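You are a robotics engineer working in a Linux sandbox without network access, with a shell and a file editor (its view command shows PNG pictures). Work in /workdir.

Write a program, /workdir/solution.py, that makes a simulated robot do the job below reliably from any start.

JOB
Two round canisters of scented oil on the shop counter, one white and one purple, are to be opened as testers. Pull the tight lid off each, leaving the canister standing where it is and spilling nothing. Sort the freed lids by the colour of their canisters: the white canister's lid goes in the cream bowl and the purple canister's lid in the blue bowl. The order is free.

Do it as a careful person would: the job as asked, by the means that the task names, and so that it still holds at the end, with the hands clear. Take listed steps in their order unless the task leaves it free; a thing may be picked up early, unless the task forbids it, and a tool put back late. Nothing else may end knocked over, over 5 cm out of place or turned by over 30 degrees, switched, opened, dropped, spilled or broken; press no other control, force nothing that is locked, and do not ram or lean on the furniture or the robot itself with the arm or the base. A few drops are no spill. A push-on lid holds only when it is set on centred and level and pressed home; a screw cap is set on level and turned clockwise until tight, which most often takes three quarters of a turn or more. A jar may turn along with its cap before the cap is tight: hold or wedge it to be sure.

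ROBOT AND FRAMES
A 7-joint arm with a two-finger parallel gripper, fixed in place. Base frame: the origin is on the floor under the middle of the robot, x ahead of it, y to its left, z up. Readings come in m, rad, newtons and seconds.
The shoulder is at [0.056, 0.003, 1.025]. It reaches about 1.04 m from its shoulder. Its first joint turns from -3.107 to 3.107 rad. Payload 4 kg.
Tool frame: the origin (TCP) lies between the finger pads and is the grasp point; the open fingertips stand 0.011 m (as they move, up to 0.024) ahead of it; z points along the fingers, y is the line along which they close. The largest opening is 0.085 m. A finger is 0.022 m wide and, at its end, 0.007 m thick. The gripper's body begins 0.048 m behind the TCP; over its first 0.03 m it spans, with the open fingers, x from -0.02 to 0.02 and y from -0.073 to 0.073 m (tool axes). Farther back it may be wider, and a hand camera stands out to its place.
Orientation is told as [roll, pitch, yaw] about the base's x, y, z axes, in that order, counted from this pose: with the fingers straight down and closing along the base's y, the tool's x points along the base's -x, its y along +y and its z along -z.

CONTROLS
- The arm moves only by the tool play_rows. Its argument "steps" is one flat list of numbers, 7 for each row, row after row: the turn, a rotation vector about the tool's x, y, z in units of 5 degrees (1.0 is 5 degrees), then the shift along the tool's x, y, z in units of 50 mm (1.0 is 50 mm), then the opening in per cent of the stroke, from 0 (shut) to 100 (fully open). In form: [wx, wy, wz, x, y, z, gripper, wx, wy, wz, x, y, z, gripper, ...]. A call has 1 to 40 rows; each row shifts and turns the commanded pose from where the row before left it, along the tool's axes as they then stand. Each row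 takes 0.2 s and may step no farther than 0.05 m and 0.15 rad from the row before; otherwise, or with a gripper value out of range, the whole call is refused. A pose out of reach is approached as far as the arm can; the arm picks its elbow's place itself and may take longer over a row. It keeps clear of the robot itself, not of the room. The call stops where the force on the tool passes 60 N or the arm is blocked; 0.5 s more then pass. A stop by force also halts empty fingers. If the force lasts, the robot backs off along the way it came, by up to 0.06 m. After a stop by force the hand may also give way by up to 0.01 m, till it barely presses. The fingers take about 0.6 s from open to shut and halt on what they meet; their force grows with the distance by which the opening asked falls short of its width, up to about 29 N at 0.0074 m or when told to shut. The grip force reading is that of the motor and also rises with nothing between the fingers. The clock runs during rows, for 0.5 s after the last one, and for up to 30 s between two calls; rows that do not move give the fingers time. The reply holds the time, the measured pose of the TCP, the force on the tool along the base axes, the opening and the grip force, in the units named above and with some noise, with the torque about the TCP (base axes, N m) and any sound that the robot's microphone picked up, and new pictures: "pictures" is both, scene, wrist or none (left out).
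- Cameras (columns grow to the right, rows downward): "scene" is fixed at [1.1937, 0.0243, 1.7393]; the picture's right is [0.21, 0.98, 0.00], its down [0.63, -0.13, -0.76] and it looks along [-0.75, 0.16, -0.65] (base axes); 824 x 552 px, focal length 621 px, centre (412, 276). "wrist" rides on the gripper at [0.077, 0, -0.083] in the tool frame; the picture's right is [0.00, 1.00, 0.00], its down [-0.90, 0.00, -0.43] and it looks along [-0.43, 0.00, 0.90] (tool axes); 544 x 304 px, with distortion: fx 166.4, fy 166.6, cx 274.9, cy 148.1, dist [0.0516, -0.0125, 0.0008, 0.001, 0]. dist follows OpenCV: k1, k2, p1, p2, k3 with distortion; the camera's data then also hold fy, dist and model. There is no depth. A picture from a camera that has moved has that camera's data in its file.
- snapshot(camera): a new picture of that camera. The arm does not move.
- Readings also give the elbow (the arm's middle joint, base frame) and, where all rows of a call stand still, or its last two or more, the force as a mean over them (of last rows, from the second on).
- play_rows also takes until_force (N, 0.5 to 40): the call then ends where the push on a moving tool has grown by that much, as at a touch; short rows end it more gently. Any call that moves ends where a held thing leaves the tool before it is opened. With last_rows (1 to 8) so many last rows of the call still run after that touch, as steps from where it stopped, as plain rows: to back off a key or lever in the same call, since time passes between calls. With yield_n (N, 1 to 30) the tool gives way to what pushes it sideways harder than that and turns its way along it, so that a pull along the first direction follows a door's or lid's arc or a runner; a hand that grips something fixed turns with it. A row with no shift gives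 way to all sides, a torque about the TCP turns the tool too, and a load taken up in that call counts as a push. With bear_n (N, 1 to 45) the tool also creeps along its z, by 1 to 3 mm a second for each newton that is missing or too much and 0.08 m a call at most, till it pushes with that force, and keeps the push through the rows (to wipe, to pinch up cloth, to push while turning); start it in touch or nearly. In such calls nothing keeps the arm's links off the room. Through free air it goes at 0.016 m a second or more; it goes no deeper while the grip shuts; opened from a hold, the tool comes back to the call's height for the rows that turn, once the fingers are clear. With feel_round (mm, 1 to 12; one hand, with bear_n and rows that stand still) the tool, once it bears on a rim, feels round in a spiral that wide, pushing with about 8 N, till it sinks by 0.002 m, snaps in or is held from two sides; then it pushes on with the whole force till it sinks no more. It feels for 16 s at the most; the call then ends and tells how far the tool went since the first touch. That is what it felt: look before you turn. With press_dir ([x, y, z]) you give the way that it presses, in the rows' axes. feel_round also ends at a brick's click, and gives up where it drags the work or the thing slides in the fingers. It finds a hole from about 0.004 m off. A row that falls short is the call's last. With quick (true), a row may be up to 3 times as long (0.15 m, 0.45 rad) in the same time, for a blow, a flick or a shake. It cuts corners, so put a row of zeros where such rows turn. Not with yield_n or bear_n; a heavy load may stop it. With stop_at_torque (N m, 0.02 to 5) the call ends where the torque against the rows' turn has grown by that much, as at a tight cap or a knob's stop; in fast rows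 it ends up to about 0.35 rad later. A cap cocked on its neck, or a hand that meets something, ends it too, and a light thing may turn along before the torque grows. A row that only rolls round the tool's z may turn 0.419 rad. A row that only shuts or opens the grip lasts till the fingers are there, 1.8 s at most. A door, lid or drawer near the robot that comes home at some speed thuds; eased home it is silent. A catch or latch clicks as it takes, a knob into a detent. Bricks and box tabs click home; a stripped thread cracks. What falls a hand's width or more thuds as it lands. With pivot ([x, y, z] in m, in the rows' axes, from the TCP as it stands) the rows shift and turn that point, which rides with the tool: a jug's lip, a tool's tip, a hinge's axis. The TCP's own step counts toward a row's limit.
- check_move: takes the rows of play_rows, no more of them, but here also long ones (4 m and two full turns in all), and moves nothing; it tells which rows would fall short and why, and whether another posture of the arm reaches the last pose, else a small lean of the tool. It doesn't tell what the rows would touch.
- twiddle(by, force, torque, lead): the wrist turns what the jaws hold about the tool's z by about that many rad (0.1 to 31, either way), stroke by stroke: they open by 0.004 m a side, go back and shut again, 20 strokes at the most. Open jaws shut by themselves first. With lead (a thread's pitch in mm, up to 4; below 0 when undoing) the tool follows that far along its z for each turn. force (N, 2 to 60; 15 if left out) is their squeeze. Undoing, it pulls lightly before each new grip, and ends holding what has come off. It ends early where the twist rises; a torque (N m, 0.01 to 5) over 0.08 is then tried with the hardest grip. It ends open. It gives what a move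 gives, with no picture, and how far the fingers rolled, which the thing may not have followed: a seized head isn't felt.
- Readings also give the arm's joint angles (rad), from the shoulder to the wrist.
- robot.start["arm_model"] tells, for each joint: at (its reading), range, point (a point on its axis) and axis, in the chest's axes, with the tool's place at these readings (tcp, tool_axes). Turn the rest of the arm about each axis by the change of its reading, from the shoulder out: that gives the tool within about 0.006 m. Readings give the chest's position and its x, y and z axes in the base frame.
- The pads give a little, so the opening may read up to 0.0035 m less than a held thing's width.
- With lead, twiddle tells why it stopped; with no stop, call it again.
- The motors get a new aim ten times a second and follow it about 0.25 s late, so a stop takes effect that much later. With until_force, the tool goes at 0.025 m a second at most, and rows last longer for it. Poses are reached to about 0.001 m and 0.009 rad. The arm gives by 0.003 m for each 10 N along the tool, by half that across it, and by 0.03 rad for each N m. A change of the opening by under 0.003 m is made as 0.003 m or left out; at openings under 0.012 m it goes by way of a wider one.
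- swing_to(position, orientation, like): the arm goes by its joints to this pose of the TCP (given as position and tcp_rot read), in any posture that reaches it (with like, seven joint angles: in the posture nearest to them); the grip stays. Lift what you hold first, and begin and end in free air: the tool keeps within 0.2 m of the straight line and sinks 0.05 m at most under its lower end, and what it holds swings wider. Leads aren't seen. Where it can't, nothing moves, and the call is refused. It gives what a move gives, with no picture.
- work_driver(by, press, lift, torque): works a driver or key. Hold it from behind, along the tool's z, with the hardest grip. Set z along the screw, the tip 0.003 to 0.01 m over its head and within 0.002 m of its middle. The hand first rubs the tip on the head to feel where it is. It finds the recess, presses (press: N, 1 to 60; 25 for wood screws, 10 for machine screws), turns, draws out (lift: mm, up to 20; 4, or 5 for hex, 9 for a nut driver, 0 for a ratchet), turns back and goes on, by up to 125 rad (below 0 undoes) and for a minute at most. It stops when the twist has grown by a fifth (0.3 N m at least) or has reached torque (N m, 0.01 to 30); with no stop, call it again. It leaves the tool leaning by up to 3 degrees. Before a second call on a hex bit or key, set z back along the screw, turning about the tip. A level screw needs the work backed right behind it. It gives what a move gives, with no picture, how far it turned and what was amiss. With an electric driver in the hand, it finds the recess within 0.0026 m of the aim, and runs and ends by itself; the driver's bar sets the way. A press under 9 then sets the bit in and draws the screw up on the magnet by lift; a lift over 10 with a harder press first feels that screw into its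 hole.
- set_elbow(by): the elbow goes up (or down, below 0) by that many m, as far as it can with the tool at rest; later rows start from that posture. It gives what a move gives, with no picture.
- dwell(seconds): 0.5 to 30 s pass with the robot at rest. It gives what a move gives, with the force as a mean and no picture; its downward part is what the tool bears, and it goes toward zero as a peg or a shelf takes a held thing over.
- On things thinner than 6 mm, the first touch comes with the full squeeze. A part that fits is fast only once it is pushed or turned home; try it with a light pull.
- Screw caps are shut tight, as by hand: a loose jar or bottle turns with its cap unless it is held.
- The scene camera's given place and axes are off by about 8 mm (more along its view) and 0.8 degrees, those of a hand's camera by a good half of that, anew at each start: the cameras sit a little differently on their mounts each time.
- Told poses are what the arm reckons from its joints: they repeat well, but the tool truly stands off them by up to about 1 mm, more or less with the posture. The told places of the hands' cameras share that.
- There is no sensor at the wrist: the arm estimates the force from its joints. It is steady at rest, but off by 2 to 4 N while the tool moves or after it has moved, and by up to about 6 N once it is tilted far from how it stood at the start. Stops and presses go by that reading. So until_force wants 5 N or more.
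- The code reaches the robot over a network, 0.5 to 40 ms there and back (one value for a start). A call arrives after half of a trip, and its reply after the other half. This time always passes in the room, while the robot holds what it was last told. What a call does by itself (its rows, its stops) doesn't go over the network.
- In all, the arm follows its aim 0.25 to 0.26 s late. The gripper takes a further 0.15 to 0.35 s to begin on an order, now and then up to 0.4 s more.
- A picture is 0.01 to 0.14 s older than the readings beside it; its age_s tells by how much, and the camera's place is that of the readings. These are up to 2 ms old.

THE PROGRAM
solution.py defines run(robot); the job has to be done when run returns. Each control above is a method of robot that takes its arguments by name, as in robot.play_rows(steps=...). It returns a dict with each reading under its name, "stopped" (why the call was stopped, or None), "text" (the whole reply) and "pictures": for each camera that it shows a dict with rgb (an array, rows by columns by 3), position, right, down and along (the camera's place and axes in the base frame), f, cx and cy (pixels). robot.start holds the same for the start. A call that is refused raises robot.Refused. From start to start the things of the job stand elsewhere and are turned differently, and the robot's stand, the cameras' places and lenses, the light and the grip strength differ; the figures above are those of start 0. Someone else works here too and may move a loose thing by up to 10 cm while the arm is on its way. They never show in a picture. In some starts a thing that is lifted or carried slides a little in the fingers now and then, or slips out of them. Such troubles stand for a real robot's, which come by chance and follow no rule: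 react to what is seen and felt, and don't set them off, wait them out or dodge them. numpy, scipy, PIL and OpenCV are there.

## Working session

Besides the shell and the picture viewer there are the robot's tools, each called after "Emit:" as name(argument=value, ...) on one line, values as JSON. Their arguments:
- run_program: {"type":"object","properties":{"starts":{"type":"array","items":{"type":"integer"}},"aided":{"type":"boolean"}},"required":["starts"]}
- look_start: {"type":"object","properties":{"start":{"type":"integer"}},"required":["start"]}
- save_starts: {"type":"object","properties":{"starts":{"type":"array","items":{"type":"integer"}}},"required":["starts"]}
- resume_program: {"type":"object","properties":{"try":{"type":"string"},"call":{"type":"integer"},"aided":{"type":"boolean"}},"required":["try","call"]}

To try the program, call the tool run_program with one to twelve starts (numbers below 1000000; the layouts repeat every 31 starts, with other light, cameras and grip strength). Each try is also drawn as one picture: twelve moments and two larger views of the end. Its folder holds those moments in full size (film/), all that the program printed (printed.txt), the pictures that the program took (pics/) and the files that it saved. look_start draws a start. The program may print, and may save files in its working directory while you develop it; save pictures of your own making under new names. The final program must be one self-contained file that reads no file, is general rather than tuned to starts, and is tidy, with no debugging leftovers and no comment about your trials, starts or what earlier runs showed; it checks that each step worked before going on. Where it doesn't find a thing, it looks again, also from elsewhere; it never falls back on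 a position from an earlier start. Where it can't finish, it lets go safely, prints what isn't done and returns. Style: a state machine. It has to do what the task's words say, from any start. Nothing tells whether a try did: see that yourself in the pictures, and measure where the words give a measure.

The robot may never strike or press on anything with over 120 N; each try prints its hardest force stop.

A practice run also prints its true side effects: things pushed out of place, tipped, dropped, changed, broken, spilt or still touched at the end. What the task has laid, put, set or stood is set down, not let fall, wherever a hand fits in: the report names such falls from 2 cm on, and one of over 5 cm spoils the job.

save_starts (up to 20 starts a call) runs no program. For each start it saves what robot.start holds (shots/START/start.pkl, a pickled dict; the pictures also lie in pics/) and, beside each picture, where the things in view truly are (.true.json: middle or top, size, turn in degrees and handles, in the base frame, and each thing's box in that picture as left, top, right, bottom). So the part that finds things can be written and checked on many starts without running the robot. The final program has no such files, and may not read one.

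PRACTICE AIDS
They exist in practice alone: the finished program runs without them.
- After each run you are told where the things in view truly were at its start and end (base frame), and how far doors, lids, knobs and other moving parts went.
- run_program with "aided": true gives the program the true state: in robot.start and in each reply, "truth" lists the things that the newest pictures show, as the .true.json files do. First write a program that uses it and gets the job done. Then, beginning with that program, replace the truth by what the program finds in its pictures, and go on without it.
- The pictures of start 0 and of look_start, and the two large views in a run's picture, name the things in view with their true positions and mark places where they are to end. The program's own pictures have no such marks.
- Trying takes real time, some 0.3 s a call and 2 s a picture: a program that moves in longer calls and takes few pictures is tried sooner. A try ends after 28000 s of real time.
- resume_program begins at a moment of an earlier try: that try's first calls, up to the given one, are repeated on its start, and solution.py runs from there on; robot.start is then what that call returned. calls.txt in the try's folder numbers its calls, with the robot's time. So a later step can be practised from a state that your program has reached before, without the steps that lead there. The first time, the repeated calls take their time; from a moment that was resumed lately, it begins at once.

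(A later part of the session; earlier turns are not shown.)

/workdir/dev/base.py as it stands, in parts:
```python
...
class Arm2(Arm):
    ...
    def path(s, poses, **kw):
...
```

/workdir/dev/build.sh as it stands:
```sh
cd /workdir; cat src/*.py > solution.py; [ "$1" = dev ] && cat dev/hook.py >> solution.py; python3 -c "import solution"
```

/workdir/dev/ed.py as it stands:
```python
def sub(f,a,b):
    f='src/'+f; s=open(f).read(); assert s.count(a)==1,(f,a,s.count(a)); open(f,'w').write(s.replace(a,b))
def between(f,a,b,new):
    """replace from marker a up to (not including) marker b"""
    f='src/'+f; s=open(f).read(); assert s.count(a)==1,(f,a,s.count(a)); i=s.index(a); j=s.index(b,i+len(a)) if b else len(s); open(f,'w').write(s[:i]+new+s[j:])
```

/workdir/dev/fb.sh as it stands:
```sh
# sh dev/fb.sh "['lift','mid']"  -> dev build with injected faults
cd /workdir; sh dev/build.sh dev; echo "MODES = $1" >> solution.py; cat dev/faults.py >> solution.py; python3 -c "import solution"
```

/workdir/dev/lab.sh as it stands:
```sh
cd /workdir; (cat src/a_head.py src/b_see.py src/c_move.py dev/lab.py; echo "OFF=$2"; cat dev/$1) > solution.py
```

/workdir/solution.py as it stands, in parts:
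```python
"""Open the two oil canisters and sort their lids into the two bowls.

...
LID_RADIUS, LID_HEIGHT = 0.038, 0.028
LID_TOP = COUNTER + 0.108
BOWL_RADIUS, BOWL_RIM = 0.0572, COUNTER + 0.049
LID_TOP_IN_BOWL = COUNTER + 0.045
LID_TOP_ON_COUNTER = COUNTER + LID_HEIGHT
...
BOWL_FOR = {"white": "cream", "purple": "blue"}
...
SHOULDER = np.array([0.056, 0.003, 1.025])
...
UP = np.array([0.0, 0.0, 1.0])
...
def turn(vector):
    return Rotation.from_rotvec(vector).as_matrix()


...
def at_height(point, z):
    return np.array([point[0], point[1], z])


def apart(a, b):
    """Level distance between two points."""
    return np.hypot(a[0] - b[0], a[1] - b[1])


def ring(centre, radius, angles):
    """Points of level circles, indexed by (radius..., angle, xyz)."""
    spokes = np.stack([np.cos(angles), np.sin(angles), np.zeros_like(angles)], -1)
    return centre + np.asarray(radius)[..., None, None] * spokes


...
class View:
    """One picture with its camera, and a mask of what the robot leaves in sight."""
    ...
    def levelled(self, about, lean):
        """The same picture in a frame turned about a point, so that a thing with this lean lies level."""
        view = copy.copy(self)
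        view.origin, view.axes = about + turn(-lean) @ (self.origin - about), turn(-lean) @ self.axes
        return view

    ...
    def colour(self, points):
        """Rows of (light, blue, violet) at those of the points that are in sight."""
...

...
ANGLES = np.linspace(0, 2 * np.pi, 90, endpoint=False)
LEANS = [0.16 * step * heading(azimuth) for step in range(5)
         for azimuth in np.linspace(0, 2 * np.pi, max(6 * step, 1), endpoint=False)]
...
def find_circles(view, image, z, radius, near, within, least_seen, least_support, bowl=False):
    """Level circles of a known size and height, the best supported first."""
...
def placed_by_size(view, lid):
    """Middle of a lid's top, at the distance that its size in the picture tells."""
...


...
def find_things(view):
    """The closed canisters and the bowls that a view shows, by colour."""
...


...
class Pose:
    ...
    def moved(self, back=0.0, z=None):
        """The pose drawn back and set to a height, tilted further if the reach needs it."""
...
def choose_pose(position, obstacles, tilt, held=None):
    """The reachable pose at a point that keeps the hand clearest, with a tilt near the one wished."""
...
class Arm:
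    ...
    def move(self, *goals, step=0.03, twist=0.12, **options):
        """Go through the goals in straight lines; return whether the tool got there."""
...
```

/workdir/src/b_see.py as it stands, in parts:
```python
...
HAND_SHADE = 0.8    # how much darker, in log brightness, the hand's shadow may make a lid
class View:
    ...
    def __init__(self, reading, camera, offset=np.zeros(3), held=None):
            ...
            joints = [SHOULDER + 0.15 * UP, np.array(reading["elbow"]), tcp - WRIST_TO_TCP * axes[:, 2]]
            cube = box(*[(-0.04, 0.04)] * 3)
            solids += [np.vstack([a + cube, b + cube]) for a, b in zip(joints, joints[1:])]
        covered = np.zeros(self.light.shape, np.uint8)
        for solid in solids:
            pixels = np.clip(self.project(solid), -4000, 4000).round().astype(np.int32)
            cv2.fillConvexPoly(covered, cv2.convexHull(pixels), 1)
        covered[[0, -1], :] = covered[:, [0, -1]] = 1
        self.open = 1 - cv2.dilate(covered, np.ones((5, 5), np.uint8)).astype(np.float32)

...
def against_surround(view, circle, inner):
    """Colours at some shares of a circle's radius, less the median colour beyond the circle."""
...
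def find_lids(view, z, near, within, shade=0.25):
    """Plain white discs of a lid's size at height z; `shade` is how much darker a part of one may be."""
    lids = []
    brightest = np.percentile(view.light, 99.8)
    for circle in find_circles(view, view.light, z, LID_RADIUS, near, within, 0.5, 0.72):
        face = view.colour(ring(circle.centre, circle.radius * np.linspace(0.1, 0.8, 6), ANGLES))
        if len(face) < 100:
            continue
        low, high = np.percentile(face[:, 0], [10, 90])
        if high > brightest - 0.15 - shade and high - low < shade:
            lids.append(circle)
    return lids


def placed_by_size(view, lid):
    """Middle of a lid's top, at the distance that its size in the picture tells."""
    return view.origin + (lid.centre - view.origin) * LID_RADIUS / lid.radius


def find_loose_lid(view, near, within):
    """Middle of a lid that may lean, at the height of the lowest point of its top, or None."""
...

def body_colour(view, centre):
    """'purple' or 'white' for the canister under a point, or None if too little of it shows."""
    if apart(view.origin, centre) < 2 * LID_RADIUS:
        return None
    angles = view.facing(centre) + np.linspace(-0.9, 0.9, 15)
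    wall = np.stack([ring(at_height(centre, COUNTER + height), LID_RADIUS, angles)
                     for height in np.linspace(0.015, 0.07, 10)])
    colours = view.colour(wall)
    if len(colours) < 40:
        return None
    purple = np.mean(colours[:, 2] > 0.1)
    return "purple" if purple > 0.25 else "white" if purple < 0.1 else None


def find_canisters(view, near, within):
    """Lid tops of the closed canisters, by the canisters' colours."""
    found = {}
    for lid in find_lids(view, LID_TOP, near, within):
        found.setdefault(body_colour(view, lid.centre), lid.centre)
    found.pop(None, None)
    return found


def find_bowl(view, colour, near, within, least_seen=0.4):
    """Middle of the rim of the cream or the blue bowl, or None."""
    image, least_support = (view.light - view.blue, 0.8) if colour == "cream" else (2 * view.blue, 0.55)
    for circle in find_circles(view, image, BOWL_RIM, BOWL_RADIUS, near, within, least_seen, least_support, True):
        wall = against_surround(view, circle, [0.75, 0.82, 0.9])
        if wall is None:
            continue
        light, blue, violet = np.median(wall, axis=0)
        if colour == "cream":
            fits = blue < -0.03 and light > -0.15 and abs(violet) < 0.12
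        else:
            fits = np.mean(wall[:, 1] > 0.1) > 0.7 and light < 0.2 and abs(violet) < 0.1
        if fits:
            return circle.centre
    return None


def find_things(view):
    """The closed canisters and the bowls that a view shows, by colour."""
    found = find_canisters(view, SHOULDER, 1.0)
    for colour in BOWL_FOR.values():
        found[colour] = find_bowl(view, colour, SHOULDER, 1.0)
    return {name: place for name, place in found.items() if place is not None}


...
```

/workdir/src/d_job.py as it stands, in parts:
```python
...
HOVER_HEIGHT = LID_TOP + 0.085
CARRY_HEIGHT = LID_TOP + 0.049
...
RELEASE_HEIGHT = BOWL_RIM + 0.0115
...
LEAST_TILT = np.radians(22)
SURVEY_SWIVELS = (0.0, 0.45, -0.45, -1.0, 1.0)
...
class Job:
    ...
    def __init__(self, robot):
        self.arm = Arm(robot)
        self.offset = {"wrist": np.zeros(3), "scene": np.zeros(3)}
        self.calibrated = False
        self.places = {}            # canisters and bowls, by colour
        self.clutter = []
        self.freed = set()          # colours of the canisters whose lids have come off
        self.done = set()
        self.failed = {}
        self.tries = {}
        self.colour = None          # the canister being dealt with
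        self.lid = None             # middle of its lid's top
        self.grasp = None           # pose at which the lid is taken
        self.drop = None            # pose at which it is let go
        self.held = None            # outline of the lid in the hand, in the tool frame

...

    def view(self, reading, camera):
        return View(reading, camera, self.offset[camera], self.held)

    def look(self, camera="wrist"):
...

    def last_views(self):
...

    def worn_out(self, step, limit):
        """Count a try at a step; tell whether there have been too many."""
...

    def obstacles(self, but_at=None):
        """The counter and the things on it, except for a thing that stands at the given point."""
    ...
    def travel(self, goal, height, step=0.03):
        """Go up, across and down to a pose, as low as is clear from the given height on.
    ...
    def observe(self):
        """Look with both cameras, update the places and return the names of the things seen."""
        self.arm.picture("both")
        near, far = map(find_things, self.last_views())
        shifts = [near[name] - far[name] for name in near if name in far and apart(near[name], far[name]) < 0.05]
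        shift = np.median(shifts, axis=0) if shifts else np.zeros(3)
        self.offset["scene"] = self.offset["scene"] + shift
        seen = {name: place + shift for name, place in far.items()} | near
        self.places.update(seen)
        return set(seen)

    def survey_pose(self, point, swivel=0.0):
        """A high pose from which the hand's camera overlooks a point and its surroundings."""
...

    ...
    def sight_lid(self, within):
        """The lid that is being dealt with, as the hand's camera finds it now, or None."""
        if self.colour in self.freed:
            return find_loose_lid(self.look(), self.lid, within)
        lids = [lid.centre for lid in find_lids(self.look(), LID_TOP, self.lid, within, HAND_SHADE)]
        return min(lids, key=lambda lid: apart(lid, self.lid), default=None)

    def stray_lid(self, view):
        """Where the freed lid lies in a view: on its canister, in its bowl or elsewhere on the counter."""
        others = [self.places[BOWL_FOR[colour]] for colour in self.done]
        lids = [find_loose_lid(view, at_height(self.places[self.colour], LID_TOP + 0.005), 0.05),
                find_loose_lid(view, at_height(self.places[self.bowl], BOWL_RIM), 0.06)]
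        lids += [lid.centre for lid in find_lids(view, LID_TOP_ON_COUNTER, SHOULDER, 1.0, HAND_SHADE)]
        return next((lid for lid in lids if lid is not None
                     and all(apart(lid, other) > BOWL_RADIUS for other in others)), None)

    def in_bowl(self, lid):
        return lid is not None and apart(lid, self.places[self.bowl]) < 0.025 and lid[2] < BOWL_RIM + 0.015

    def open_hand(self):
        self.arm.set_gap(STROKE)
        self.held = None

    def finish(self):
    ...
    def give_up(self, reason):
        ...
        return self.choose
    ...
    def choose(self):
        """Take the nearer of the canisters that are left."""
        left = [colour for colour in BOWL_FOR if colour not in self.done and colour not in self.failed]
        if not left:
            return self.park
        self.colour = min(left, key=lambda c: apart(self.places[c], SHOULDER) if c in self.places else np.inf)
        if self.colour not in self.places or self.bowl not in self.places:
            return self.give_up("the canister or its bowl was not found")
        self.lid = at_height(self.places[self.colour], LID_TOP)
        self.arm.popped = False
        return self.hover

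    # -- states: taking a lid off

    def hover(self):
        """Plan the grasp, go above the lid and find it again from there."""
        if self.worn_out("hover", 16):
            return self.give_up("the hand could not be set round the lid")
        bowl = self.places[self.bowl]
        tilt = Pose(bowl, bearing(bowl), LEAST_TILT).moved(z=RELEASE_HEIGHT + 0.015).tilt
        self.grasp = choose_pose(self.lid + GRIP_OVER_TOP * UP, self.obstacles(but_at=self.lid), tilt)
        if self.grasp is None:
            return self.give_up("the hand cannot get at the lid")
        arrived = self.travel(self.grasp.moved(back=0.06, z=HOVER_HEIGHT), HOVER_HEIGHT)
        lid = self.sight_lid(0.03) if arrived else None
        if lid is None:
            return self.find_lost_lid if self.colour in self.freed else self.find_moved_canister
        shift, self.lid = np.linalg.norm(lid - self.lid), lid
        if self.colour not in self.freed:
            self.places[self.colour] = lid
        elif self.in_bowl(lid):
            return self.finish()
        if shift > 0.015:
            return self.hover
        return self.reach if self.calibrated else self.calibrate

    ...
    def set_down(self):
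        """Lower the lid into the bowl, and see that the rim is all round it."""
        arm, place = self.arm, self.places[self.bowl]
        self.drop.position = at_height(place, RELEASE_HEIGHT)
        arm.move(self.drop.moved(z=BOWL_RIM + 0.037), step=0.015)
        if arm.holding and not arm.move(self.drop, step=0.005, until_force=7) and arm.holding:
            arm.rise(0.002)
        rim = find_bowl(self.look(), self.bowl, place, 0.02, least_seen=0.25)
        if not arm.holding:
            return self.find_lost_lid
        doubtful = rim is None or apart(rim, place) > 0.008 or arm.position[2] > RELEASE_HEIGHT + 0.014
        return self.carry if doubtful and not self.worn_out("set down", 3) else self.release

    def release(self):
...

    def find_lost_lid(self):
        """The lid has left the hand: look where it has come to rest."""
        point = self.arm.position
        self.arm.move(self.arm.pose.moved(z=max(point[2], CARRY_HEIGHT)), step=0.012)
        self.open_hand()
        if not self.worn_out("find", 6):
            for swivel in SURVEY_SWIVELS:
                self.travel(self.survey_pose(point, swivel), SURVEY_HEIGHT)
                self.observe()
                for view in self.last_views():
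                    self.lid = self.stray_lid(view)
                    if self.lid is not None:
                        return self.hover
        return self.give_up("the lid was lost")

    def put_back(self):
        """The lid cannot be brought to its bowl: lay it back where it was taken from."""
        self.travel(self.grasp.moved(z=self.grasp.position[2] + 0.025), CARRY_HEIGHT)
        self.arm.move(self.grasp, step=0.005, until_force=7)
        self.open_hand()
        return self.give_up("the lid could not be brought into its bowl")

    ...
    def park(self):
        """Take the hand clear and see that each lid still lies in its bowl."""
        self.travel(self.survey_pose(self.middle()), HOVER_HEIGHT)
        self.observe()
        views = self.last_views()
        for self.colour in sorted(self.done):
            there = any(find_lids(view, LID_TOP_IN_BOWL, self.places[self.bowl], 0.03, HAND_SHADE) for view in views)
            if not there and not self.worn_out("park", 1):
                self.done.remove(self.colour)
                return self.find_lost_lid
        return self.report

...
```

View /workdir/pics/z.png

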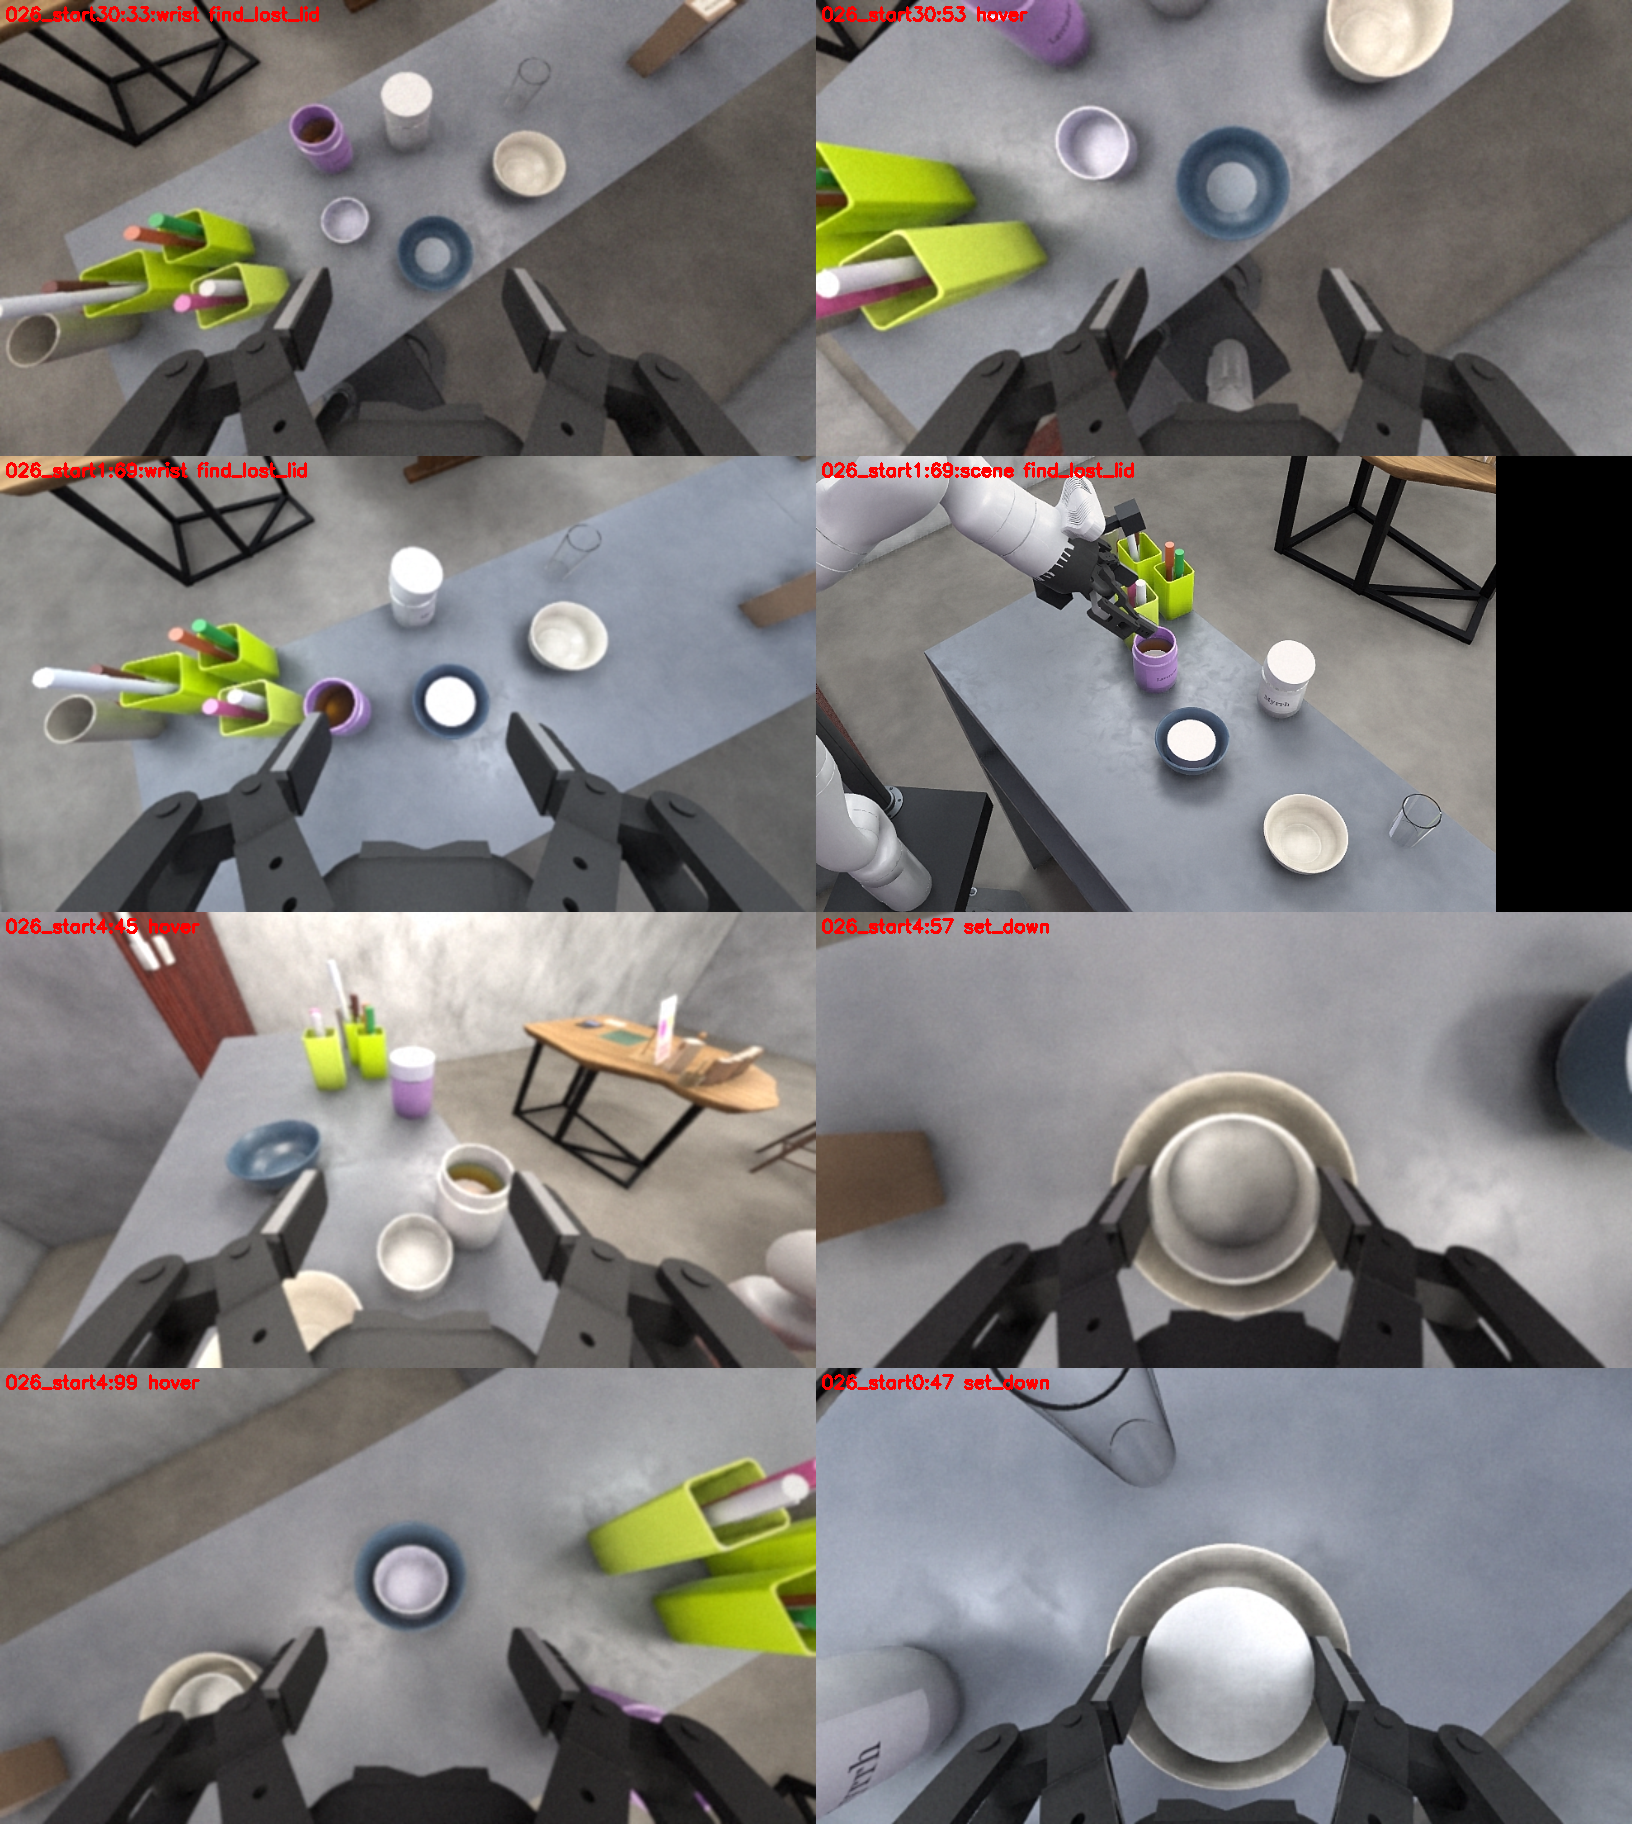

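```bash
cd /workdir && sh dev/build.sh dev && cat > dev/t_feat.py <<'E'
"""features of lid-like circles, true and false, in logged aided pictures"""
import sys,glob,pickle,time,numpy as np
sys.path.insert(0,'.')
from solution import *
from multiprocessing import Pool
def feats(v,c):
    face=v.colour(ring(c.centre,c.radius*np.linspace(.1,.8,6),ANGLES)); rim=v.colour(ring(c.centre,c.radius*np.array([.94]),ANGLES))
    if len(face)<100: return None
    lo,hi=np.percentile(face[:,0],[10,90]); op=v.light[v.open>.5]
    return dict(lo=lo,hi=hi,rim=np.percentile(rim[:,0],80),top=np.percentile(v.light,99.8),med=np.median(op),blue=np.median(face[:,1]),mblue=np.median(v.blue[v.open>.5]),sup=c.support,seen=c.seen)
def one(d):
    L=pickle.load(open(d+'/log.pkl','rb')); out=[]; known={}
    for l in L:
        for cam in (l.get('pictures') or {}):
            if l['state'] not in ('hover','reach','check','park','find_lost_lid','survey') : continue
            v=View(l,cam,l['off'][cam])
            lids=[t for t in l['truth'] if t['name']=='canister lid']
            spots=[(t['name'],at_height(t['centre'],BOWL_RIM if 'bowl' in t['name'] else LID_TOP+.005)) for t in l['truth'] if t['name'] in('mixing bowl','lidded canister')]
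            if l['state'] in('hover','reach','check'): spots=[s for s in spots if apart(s[1],l['position'])<.1]
            elif d<'runs/026' and (cam=='scene' or l['state']=='survey'): spots=[]
            cands=[]
            for name,near in spots:
                for lean in LEANS[:37:2]:
                    w=v.levelled(near,lean)
                    for c in find_circles(w,w.light,near[2],LID_RADIUS,near,.05,.5,.72):
                        cands.append((name,w,c,near+turn(lean)@(placed_by_size(w,c)-near),np.linalg.norm(lean)))
            for c in find_circles(v,v.light,LID_TOP_ON_COUNTER,LID_RADIUS,SHOULDER,1.0,.5,.72): cands.append(('counter',v,c,c.centre,0))
            for name,w,c,p,s in cands:
                f=feats(w,c)
                if f is None: continue
                near=[t for t in lids if apart(t['centre'],p)<.03]
                out.append(dict(f,run=d[5:],n=l['n'],cam=cam,state=l['state'],spot=name,p=p,slope=s,true=bool(near),tilt=near[0]['tilt'] if near else None))
    return out
if __name__=='__main__':
    R=sum(Pool(2).map(one,sorted(sum([glob.glob('runs/'+a) for a in sys.argv[1:]],[])),1),[])
    pickle.dump(R,open('feat.pkl','wb')); print(len(R))
E
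time python3 dev/t_feat.py '02[346]*' && python3 - <<'E'
import pickle,numpy as np,matplotlib
R=pickle.load(open('/workdir/feat.pkl','rb'))
matplotlib.use('Agg'); import matplotlib.pyplot as P
f,ax=P.subplots(2,2,figsize=(14,11))
for j,cam in enumerate(('wrist','scene')):
  for lab,sel,c in (('true up',lambda r:r['true'] and r['tilt']<90,'g'),('true down',lambda r:r['true'] and r['tilt']>=90,'c'),('false bowl',lambda r:not r['true'] and 'bowl' in r['spot'],'r'),('false can',lambda r:not r['true'] and 'canister' in r['spot'],'m'),('false counter',lambda r:not r['true'] and r['spot']=='counter','k')):
    r=[x for x in R if x['cam']==cam and sel(x)]
    h=np.array([max(x['hi'],x['rim']) for x in r])
    if len(r):
        ax[0,j].plot(h-[x['top'] for x in r],h-[x['med'] for x in r],'.',c=c,label=lab+' %d'%len(r))
        ax[1,j].plot([x['sup']*np.sqrt(x['seen']) for x in r],[x['blue']-x['mblue'] for x in r],'.',c=c)
  ax[0,j].legend(); ax[0,j].set_title(cam+' x: high-top  y: high-median'); ax[1,j].set_title('x: score y: blue-median')
P.savefig('/workdir/pics/z.png',dpi=80)
E
```

```text
2190
real	2m22.280s
user	4m0.699s
sys	0m10.235s
Traceback (most recent call last):
  File "<stdin>", line 1, in <module>
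ModuleNotFoundError: No module named 'matplotlib'
```

```bash
cd /workdir && cat > dev/a_feat.py <<'E'
import pickle,numpy as np
R=pickle.load(open('/workdir/feat.pkl','rb'))
for cam in ('wrist','scene'):
  for lab,sel in (('true up',lambda r:r['true'] and r['tilt']<90),('true down',lambda r:r['true'] and r['tilt']>=90),('false bowl',lambda r:not r['true'] and 'bowl' in r['spot']),('false can',lambda r:not r['true'] and 'canister' in r['spot']),('false counter',lambda r:not r['true'] and r['spot']=='counter')):
    r=[x for x in R if x['cam']==cam and sel(x)]
    if not r: continue
    h=np.array([max(x['hi'],x['rim']) for x in r]); q=lambda v:' '.join('%.2f'%a for a in np.percentile(v,[0,5,50,95,100]))
    print(cam,lab,len(r),'| h-top',q(h-[x['top'] for x in r]),'| h-med',q(h-[x['med'] for x in r]),'| spread',q([x['hi']-x['lo'] for x in r]),'| blue',q([x['blue']-x['mblue'] for x in r]))
print()
seen=set()
for x in R:
    h=max(x['hi'],x['rim'])
    if not x['true'] and h-x['top']>-.35 and x['hi']-x['lo']<.8 and (x['run'],x['n'],x['cam'],x['spot']) not in seen:
        seen.add((x['run'],x['n'],x['cam'],x['spot']))
        if len(seen)<45: print(x['run'],x['n'],x['cam'],x['state'],x['spot'],x['p'].round(3),'slope %.2f sup %.2f seen %.2f h-top %.2f spread %.2f blue %.2f'%(x['slope'],x['sup'],x['seen'],h-x['top'],x['hi']-x['lo'],x['blue']-x['mblue']))
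print(len(seen))
E
python3 dev/a_feat.py
```

```text
wrist true up 1575 | h-top -0.13 -0.03 -0.00 0.00 0.01 | h-med 0.41 0.46 0.58 0.73 0.83 | spread 0.00 0.00 0.02 0.36 0.51 | blue -0.20 -0.13 -0.00 0.12 0.21
wrist true down 46 | h-top -0.20 -0.18 -0.03 0.01 0.01 | h-med 0.31 0.37 0.46 0.66 0.67 | spread 0.17 0.24 0.37 0.55 0.56 | blue -0.09 -0.09 -0.04 0.15 0.15
wrist false bowl 84 | h-top -0.52 -0.44 -0.36 -0.13 -0.00 | h-med -0.01 0.15 0.34 0.38 0.50 | spread 0.08 0.32 0.51 0.59 0.61 | blue -0.11 0.09 0.19 0.24 0.29
wrist false can 271 | h-top -0.38 -0.35 -0.24 -0.11 0.00 | h-med 0.17 0.22 0.37 0.51 0.61 | spread 0.17 0.90 1.22 1.40 1.52 | blue -1.13 -0.78 -0.29 -0.03 0.05
wrist false counter 40 | h-top -1.20 -1.14 -0.35 -0.18 -0.07 | h-med -0.49 -0.41 0.24 0.45 0.50 | spread 0.12 0.32 0.40 0.95 1.09 | blue -0.16 -0.14 -0.10 0.21 0.26
scene true up 102 | h-top -0.04 -0.00 0.00 0.00 0.01 | h-med 0.44 0.45 0.58 0.70 0.77 | spread 0.00 0.00 0.01 0.01 0.03 | blue -0.11 -0.10 -0.03 0.02 0.04
scene true down 20 | h-top -0.10 -0.10 -0.00 -0.00 -0.00 | h-med 0.44 0.44 0.45 0.60 0.60 | spread 0.23 0.23 0.26 0.39 0.39 | blue -0.04 -0.04 -0.03 0.04 0.05
scene false bowl 1 | h-top 0.00 0.00 0.00 0.00 0.00 | h-med 0.66 0.66 0.66 0.66 0.66 | spread 0.11 0.11 0.11 0.11 0.11 | blue -0.09 -0.09 -0.09 -0.09 -0.09
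scene false can 47 | h-top -0.29 -0.23 -0.15 -0.00 -0.00 | h-med 0.32 0.35 0.51 0.59 0.62 | spread 0.00 0.00 1.02 1.40 1.60 | blue -0.63 -0.51 -0.07 -0.00 0.00
scene false counter 4 | h-top -0.46 -0.46 -0.31 -0.10 -0.09 | h-med 0.20 0.20 0.37 0.56 0.56 | spread 0.33 0.34 0.39 0.54 0.56 | blue -0.20 -0.20 -0.12 -0.02 -0.02

023_start11 4 wrist survey counter [-0.144  0.708  1.107] slope 0.00 sup 1.00 seen 1.00 h-top -0.27 spread 0.40 blue -0.11
023_start11 66 wrist park counter [-0.159  0.716  1.107] slope 0.00 sup 0.99 seen 1.00 h-top -0.35 spread 0.37 blue -0.10
023_start16 62 scene park counter [ 0.227 -0.768  1.107] slope 0.00 sup 0.78 seen 1.00 h-top -0.09 spread 0.56 blue -0.03
023_start17 4 wrist survey counter [0.417 0.589 1.107] slope 0.00 sup 0.98 seen 1.00 h-top -0.35 spread 0.36 blue -0.10
023_start17 68 wrist park counter [0.417 0.587 1.107] slope 0.00 sup 1.00 seen 1.00 h-top -0.30 spread 0.39 blue -0.10
023_start21 62 wrist park counter [0.392 0.621 1.107] slope 0.00 sup 1.00 seen 1.00 h-top -0.34 spread 0.38 blue -0.10
023_start23 4 wrist survey counter [0.506 0.507 1.107] slope 0.00 sup 0.94 seen 1.00 h-top -0.34 spread 0.42 blue -0.11
024_start28 4 wrist survey counter [0.748 0.256 1.107] slope 0.00 sup 0.99 seen 1.00 h-top -0.28 spread 0.39 blue -0.10
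024_start28 62 wrist park counter [0.749 0.258 1.107] slope 0.00 sup 1.00 seen 1.00 h-top -0.29 spread 0.37 blue -0.11
024_start30 4 wrist survey counter [0.321 0.326 1.107] slope 0.00 sup 0.78 seen 1.00 h-top -0.25 spread 0.54 blue 0.18
026_start0 4 wrist survey lidded canister [0.607 0.359 1.202] slope 0.32 sup 0.73 seen 1.00 h-top 0.00 spread 0.17 blue 0.00
026_start0 4 wrist survey mixing bowl [0.518 0.126 1.139] slope 0.00 sup 0.86 seen 1.00 h-top -0.31 spread 0.44 blue 0.24
026_start0 4 wrist survey counter [0.324 0.699 1.107] slope 0.00 sup 0.98 seen 0.67 h-top -0.19 spread 0.31 blue -0.10
026_start0 114 scene park mixing bowl [ 0.761 -0.011  1.148] slope 0.32 sup 0.73 seen 1.00 h-top 0.00 spread 0.11 blue -0.09
026_start1 4 wrist survey counter [0.4   0.687 1.107] slope 0.00 sup 1.00 seen 1.00 h-top -0.28 spread 0.36 blue -0.11
026_start1 69 wrist find_lost_lid counter [0.379 0.679 1.107] slope 0.00 sup 0.99 seen 1.00 h-top -0.28 spread 0.37 blue -0.10
026_start1 79 wrist find_lost_lid mixing bowl [0.719 0.042 1.155] slope 0.16 sup 0.74 seen 1.00 h-top -0.01 spread 0.08 blue -0.03
026_start1 79 wrist find_lost_lid counter [0.405 0.655 1.107] slope 0.00 sup 0.98 seen 1.00 h-top -0.29 spread 0.51 blue -0.10
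026_start1 89 wrist find_lost_lid counter [0.405 0.653 1.107] slope 0.00 sup 0.98 seen 1.00 h-top -0.23 spread 0.54 blue -0.10
026_start1 99 wrist find_lost_lid counter [0.404 0.652 1.107] slope 0.00 sup 0.96 seen 1.00 h-top -0.29 spread 0.51 blue -0.10
026_start1 117 wrist find_lost_lid counter [0.41  0.671 1.107] slope 0.00 sup 1.00 seen 1.00 h-top -0.32 spread 0.50 blue -0.15
026_start1 123 wrist park counter [0.404 0.698 1.107] slope 0.00 sup 1.00 seen 1.00 h-top -0.33 spread 0.39 blue -0.11
026_start30 4 wrist survey mixing bowl [0.317 0.324 1.141] slope 0.00 sup 0.81 seen 1.00 h-top -0.25 spread 0.57 blue 0.18
026_start30 4 wrist survey counter [0.322 0.326 1.107] slope 0.00 sup 0.86 seen 1.00 h-top -0.25 spread 0.54 blue 0.18
026_start30 33 wrist find_lost_lid mixing bowl [0.314 0.325 1.137] slope 0.00 sup 0.78 seen 1.00 h-top -0.35 spread 0.53 blue 0.18
026_start30 45 scene find_lost_lid counter [0.279 0.573 1.107] slope 0.00 sup 0.73 seen 0.81 h-top -0.17 spread 0.33 blue -0.02
026_start30 71 wrist find_lost_lid mixing bowl [0.316 0.33  1.139] slope 0.00 sup 0.73 seen 1.00 h-top -0.31 spread 0.52 blue 0.19
026_start4 31 scene find_lost_lid lidded canister [ 0.68  -0.066  1.221] slope 0.32 sup 0.81 seen 1.00 h-top -0.00 spread 0.00 blue 0.00
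026_start4 31 wrist find_lost_lid mixing bowl [0.561 0.323 1.138] slope 0.32 sup 0.72 seen 1.00 h-top -0.01 spread 0.14 blue -0.11
026_start4 37 scene find_lost_lid lidded canister [ 0.672 -0.065  1.219] slope 0.48 sup 0.82 seen 1.00 h-top -0.00 spread 0.00 blue -0.00
026_start4 37 wrist find_lost_lid mixing bowl [0.554 0.325 1.159] slope 0.48 sup 0.72 seen 1.00 h-top -0.02 spread 0.11 blue -0.10
026_start4 43 scene find_lost_lid lidded canister [ 0.671 -0.066  1.219] slope 0.48 sup 0.83 seen 1.00 h-top -0.00 spread 0.00 blue -0.00
026_start4 97 wrist find_lost_lid lidded canister [0.501 0.15  1.166] slope 0.00 sup 1.00 seen 1.00 h-top -0.10 spread 0.76 blue -0.14
026_start4 109 wrist park mixing bowl [0.715 0.174 1.16 ] slope 0.16 sup 0.79 seen 1.00 h-top -0.11 spread 0.37 blue 0.08
34
```

```bash
cd /workdir && python3 - <<'E'
import sys; sys.path.insert(0,'dev')
from ed import *
sub('b_see.py','''        self.open = 1 - cv2''','''        self.typical, self.brightest = np.percentile(self.light[covered == 0], [50, 99.8])
        self.open = 1 - cv2''')
sub('b_see.py','''    brightest = np.percentile(view.light, 99.8)
''','')
sub('b_see.py','if high > brightest - 0.15','if high > view.brightest - 0.15')
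between('b_see.py','def placed_by_size','def body_colour','''def find_loose_lids(view, z, near, within):
    """Level lids either side up: whole circles whose face or edge is among the brightest things in sight."""
    lids = []
    for lid in find_lids(view, z, near, within, shade=0.65):
        face = view.colour(ring(lid.centre, lid.radius * np.array([0.3, 0.6, 0.94]), ANGLES))
        bright = np.percentile(face[:, 0], 93) > max(view.brightest - 0.22, view.typical + 0.28)
        if bright and lid.support > 0.84:
            lids.append(lid)
    return lids


def placed_by_size(view, lid):
    """Middle of a lid's top, at the distance that its size in the picture tells."""
    return view.origin + (lid.centre - view.origin) * LID_RADIUS / lid.radius


def find_leaning_lid(view, near, within):
    """Middle of a loose lid that may lean, at the height of the lowest point of its top, or None."""
    fits = []
    for lean in LEANS:
        level, slope = view.levelled(near, lean), np.linalg.norm(lean)
        for lid in find_loose_lids(level, near[2], near, within):
            top = near + turn(lean) @ (placed_by_size(level, lid) - near)
            fits.append((lid.support * np.sqrt(lid.seen) - 0.2 * slope, top - LID_RADIUS * np.sin(slope) * UP))
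    if not fits:
        return None
    place = max(fits, key=lambda fit: fit[0])[1]
    return at_height(place, max(place[2], LID_TOP_ON_COUNTER))


''')
between('b_see.py','def find_bowl(','def find_things','''def find_rims(view, colour, near, within, least_seen):
    """Circles that may be the rim of the cream or the blue bowl."""
    image, least_support = (view.light - view.blue, 0.8) if colour == "cream" else (2 * view.blue, 0.55)
    return find_circles(view, image, BOWL_RIM, BOWL_RADIUS, near, within, least_seen, least_support, bowl=True)


def find_bowl(view, colour, near, within, least_seen=0.4):
    """Middle of the rim of the cream or the blue bowl, or None."""
    for circle in find_rims(view, colour, near, within, least_seen):
        wall = against_surround(view, circle, [0.75, 0.82, 0.9])
        if wall is None:
            continue
        light, blue, violet = np.median(wall, axis=0)
        if colour == "cream":
            fits = blue < -0.03 and light > -0.15 and abs(violet) < 0.12
        else:
            fits = np.mean(wall[:, 1] > 0.1) > 0.7 and light < 0.2 and abs(violet) < 0.1
        if fits:
            return circle.centre
    return None


''')
import re
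s=open('src/d_job.py').read().replace('find_loose_lid(','find_leaning_lid('); open('src/d_job.py','w').write(s)
between('d_job.py','    def stray_lid','    def in_bowl','''    def stray_lid(self, view):
        """Where a view shows the freed lid: on its canister, in its bowl or elsewhere on the counter."""
        lids = [find_leaning_lid(view, at_height(self.places[self.colour], LID_TOP + 0.005), 0.04),
                find_leaning_lid(view, at_height(self.places[self.bowl], BOWL_RIM), 0.05)]
        lids += [lid.centre for lid in find_loose_lids(view, LID_TOP_ON_COUNTER, SHOULDER, 1.0)]
        for lid in lids:
            if (lid is not None and sum(apart(lid, miss) < 0.03 for miss in self.misses) < 2
                    and all(apart(lid, self.places[BOWL_FOR[other]]) > BOWL_RADIUS for other in self.done)):
                return lid
        return None

    def may_rest_at(self, lid):
        """Whether the counter, a canister or a bowl is there to bear a lid."""
        return lid[2] < LID_TOP_ON_COUNTER + 0.015 or any(apart(lid, place) < 0.06 for place in self.places.values())

''')
sub('d_job.py','''            return find_leaning_lid(self.look(), self.lid, within)
''','''            lid = find_leaning_lid(self.look(), self.lid, within)
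            return lid if lid is not None and self.may_rest_at(lid) else None
''')
sub('d_job.py','''        self.tries = {}
''','''        self.tries = {}
        self.misses = []            # places where a lid was looked for from close by in vain
''')
sub('d_job.py','''        if lid is None:
            return self.find_lost_lid if''','''        if lid is None:
            self.misses.append(self.lid)
            return self.find_lost_lid if''')
sub('d_job.py','''        self.arm.popped = False
        return self.hover

    # -- states: taking''','''        self.arm.popped = False
        self.misses = []
        return self.hover

    # -- states: taking''')
sub('d_job.py','''        rim = find_bowl(self.look(), self.bowl, place, 0.02, least_seen=0.25)
        if not arm.holding:
            return self.find_lost_lid
        doubtful = rim is None or apart(rim, place) > 0.008 or arm.position[2] > RELEASE_HEIGHT + 0.014
        return self.carry if doubtful and not self.worn_out("set down", 3) else self.release
''','''        rims = find_rims(self.look(), self.bowl, place, 0.02, least_seen=0.25)
        if not arm.holding:
            return self.find_lost_lid
        inside = any(apart(rim.centre, place) < 0.008 for rim in rims) and arm.position[2] < RELEASE_HEIGHT + 0.014
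        return self.release if inside or self.worn_out("set down", 2) else self.carry
''')
between('d_job.py','    def find_lost_lid','    def put_back','''    def find_lost_lid(self):
        """The lid has left the hand: look for it from over its canister and its bowl, then from high up."""
        arm, canister, bowl = self.arm, self.places[self.colour], self.places[self.bowl]
        arm.move(arm.pose.moved(z=max(arm.position[2], CARRY_HEIGHT)), step=0.012)
        self.open_hand()
        if self.worn_out("find", 8):
            return self.give_up("the lid could not be picked up again")
        lookouts = [choose_pose(at_height(place, HOVER_HEIGHT), self.obstacles(), LEAST_TILT)
                    for place in sorted([canister, bowl], key=lambda place: apart(place, arm.position))]
        lookouts = [pose.moved(back=0.06) for pose in lookouts if pose is not None]
        for pose in lookouts + [self.survey_pose((canister + bowl) / 2, swivel) for swivel in SURVEY_SWIVELS]:
            self.travel(pose, HOVER_HEIGHT)
            self.observe()
            for view in self.last_views():
                lid = self.stray_lid(view)
                if lid is not None:
                    self.lid = lid
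                    return self.hover
        return self.give_up("the lid was lost")

''')
sub('d_job.py','''            there = any(find_lids(view, LID_TOP_IN_BOWL, self.places[self.bowl], 0.03, HAND_SHADE) for view in views)
''','''            there = any(find_loose_lids(view, LID_TOP_IN_BOWL, self.places[self.bowl], 0.03) for view in views)
''')
E
sh dev/build.sh dev
cat > dev/t_last.py <<'E'
import sys,glob,pickle,numpy as np
sys.path.insert(0,'.')
from solution import *
for d in sorted(sum([glob.glob('runs/'+a) for a in sys.argv[1:]],[])):
    L=pickle.load(open(d+'/log.pkl','rb')); o=[]
    for l in L:
        if l['state']=='set_down' and l.get('pictures'):
            v=View(l,'wrist',l['off']['wrist'],l['held']); p=np.array(l['position'])
            r={c:find_rims(v,c,p,.02,.25) for c in('cream','blue')}
            o.append('%d:'%l['n']+','.join('%s %.1f s%.2f/%.2f'%(c[0],1000*apart(x[0].centre,p),x[0].support,x[0].seen) for c,x in r.items() if x))
    print(d[5:],o)
E
python3 dev/t_last.py '026*'
```

```text
026_start0 ['47:c 0.2 s1.00/0.54', '52:c 0.3 s1.00/0.53', '57:c 0.2 s1.00/0.54', '62:c 0.7 s1.00/0.56', '108:b 1.6 s0.91/0.50']
026_start1 ['47:b 1.1 s1.00/0.50']
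026_start30 ['88:c 0.7 s1.00/0.50', '93:c 0.5 s1.00/0.49', '98:c 0.8 s1.00/0.49', '103:c 1.1 s1.00/0.47']
026_start4 ['57:c 0.8 s1.00/0.51', '62:c 1.3 s1.00/0.53', '67:c 1.8 s1.00/0.54', '72:c 1.7 s1.00/0.54']
```

```bash
cd /workdir && cat > dev/t_ghost.py <<'E'
import sys,glob,pickle,numpy as np
sys.path.insert(0,'.')
from solution import *
n=0
for d in sorted(sum([glob.glob('runs/'+a) for a in sys.argv[1:]],[])):
    L=pickle.load(open(d+'/log.pkl','rb'))
    for l in L:
        if l['state'] in('park','find_lost_lid') and l.get('pictures') and 'truth' in l:
            for cam in l['pictures']:
                v=View(l,cam,l['off'][cam]); n+=1
                for k,p in find_things(v).items():
                    T=[t for t in l['truth'] if t['name']==('lidded canister' if k in BOWL_FOR else 'mixing bowl')]
                    e=min([apart(t['centre'],p) for t in T],default=9)
                    if e>.015 or (k in BOWL_FOR and l['state']=='park'): print(d[5:],l['n'],l['state'],cam,k,p.round(3),round(e,3))
print(n)
E
python3 dev/t_ghost.py '02[346]*'
```

```text
023_start22 62 park scene white [0.632 0.114 1.187] 0.176
024_start28 62 park scene white [ 0.495 -0.175  1.187] 0.149
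026_start1 69 find_lost_lid scene white [0.597 0.105 1.187] 0.204
026_start1 75 find_lost_lid scene white [0.598 0.109 1.187] 0.201
026_start1 77 find_lost_lid scene white [0.598 0.109 1.187] 0.201
026_start1 79 find_lost_lid scene white [0.598 0.109 1.187] 0.201
026_start1 85 find_lost_lid scene white [0.597 0.109 1.187] 0.2
026_start1 87 find_lost_lid scene white [0.597 0.109 1.187] 0.2
026_start1 89 find_lost_lid scene white [0.597 0.109 1.187] 0.2
026_start1 95 find_lost_lid scene white [0.598 0.109 1.187] 0.201
026_start1 97 find_lost_lid scene white [0.598 0.109 1.187] 0.201
026_start1 99 find_lost_lid scene white [0.598 0.109 1.187] 0.201
026_start1 105 find_lost_lid scene white [0.597 0.11  1.187] 0.2
026_start1 107 find_lost_lid scene white [0.598 0.11  1.187] 0.2
026_start1 109 find_lost_lid scene white [0.598 0.11  1.187] 0.2
026_start1 115 find_lost_lid scene white [0.598 0.11  1.187] 0.2
026_start1 117 find_lost_lid scene white [0.596 0.108 1.187] 0.201
026_start1 123 park scene white [0.597 0.109 1.187] 0.201
100
```

```bash
cd /workdir && python3 - <<'E'
import sys; sys.path.insert(0,'dev')
from ed import *
between('b_see.py','def find_canisters','def find_rims','''def find_canisters(view, sorted_lids):
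    """Lid tops of the closed canisters, by the canisters' colours; lids known to lie in bowls are passed over."""
    found = {}
    for lid in find_lids(view, LID_TOP, SHOULDER, 1.0):
        sight = lid.centre - view.origin
        beyond = view.origin + sight * (LID_TOP_IN_BOWL - view.origin[2]) / sight[2]
        if all(apart(beyond, place) > LID_RADIUS for place in sorted_lids):
            found.setdefault(body_colour(view, lid.centre), lid.centre)
    found.pop(None, None)
    return found


''')
sub('b_see.py','def find_things(view):','def find_things(view, sorted_lids=()):')
sub('b_see.py','find_canisters(view, SHOULDER, 1.0)','find_canisters(view, sorted_lids)')
sub('d_job.py','''        near, far = map(find_things, self.last_views())
''','''        near, far = (find_things(view, self.sorted_lids()) for view in self.last_views())
''')
sub('d_job.py','''        self.places.update(seen)
''','''        self.places.update({name: place for name, place in seen.items() if name not in self.freed})
''')
sub('d_job.py','''    def view(self, reading, camera):''','''    def sorted_lids(self):
        return [self.places[BOWL_FOR[colour]] for colour in self.done]

    def view(self, reading, camera):''')
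sub('d_job.py','''all(apart(lid, self.places[BOWL_FOR[other]]) > BOWL_RADIUS for other in self.done)''','''all(apart(lid, other) > BOWL_RADIUS for other in self.sorted_lids())''')
E
sed -i 's/\[(np.round(t\[.centre.\], 3).tolist(), t.get(.tilt.)) for t in o\[.truth.\] if t\[.name.\] == .canister lid.\]/[(np.round(t["centre"], 3).tolist(), t.get("tilt")) for t in o["truth"] if t["name"] == "canister lid"]/' dev/faults.py
sh dev/fb.sh "['lift','early','early','mid','mid','late']"
```

```text
(no output)
```

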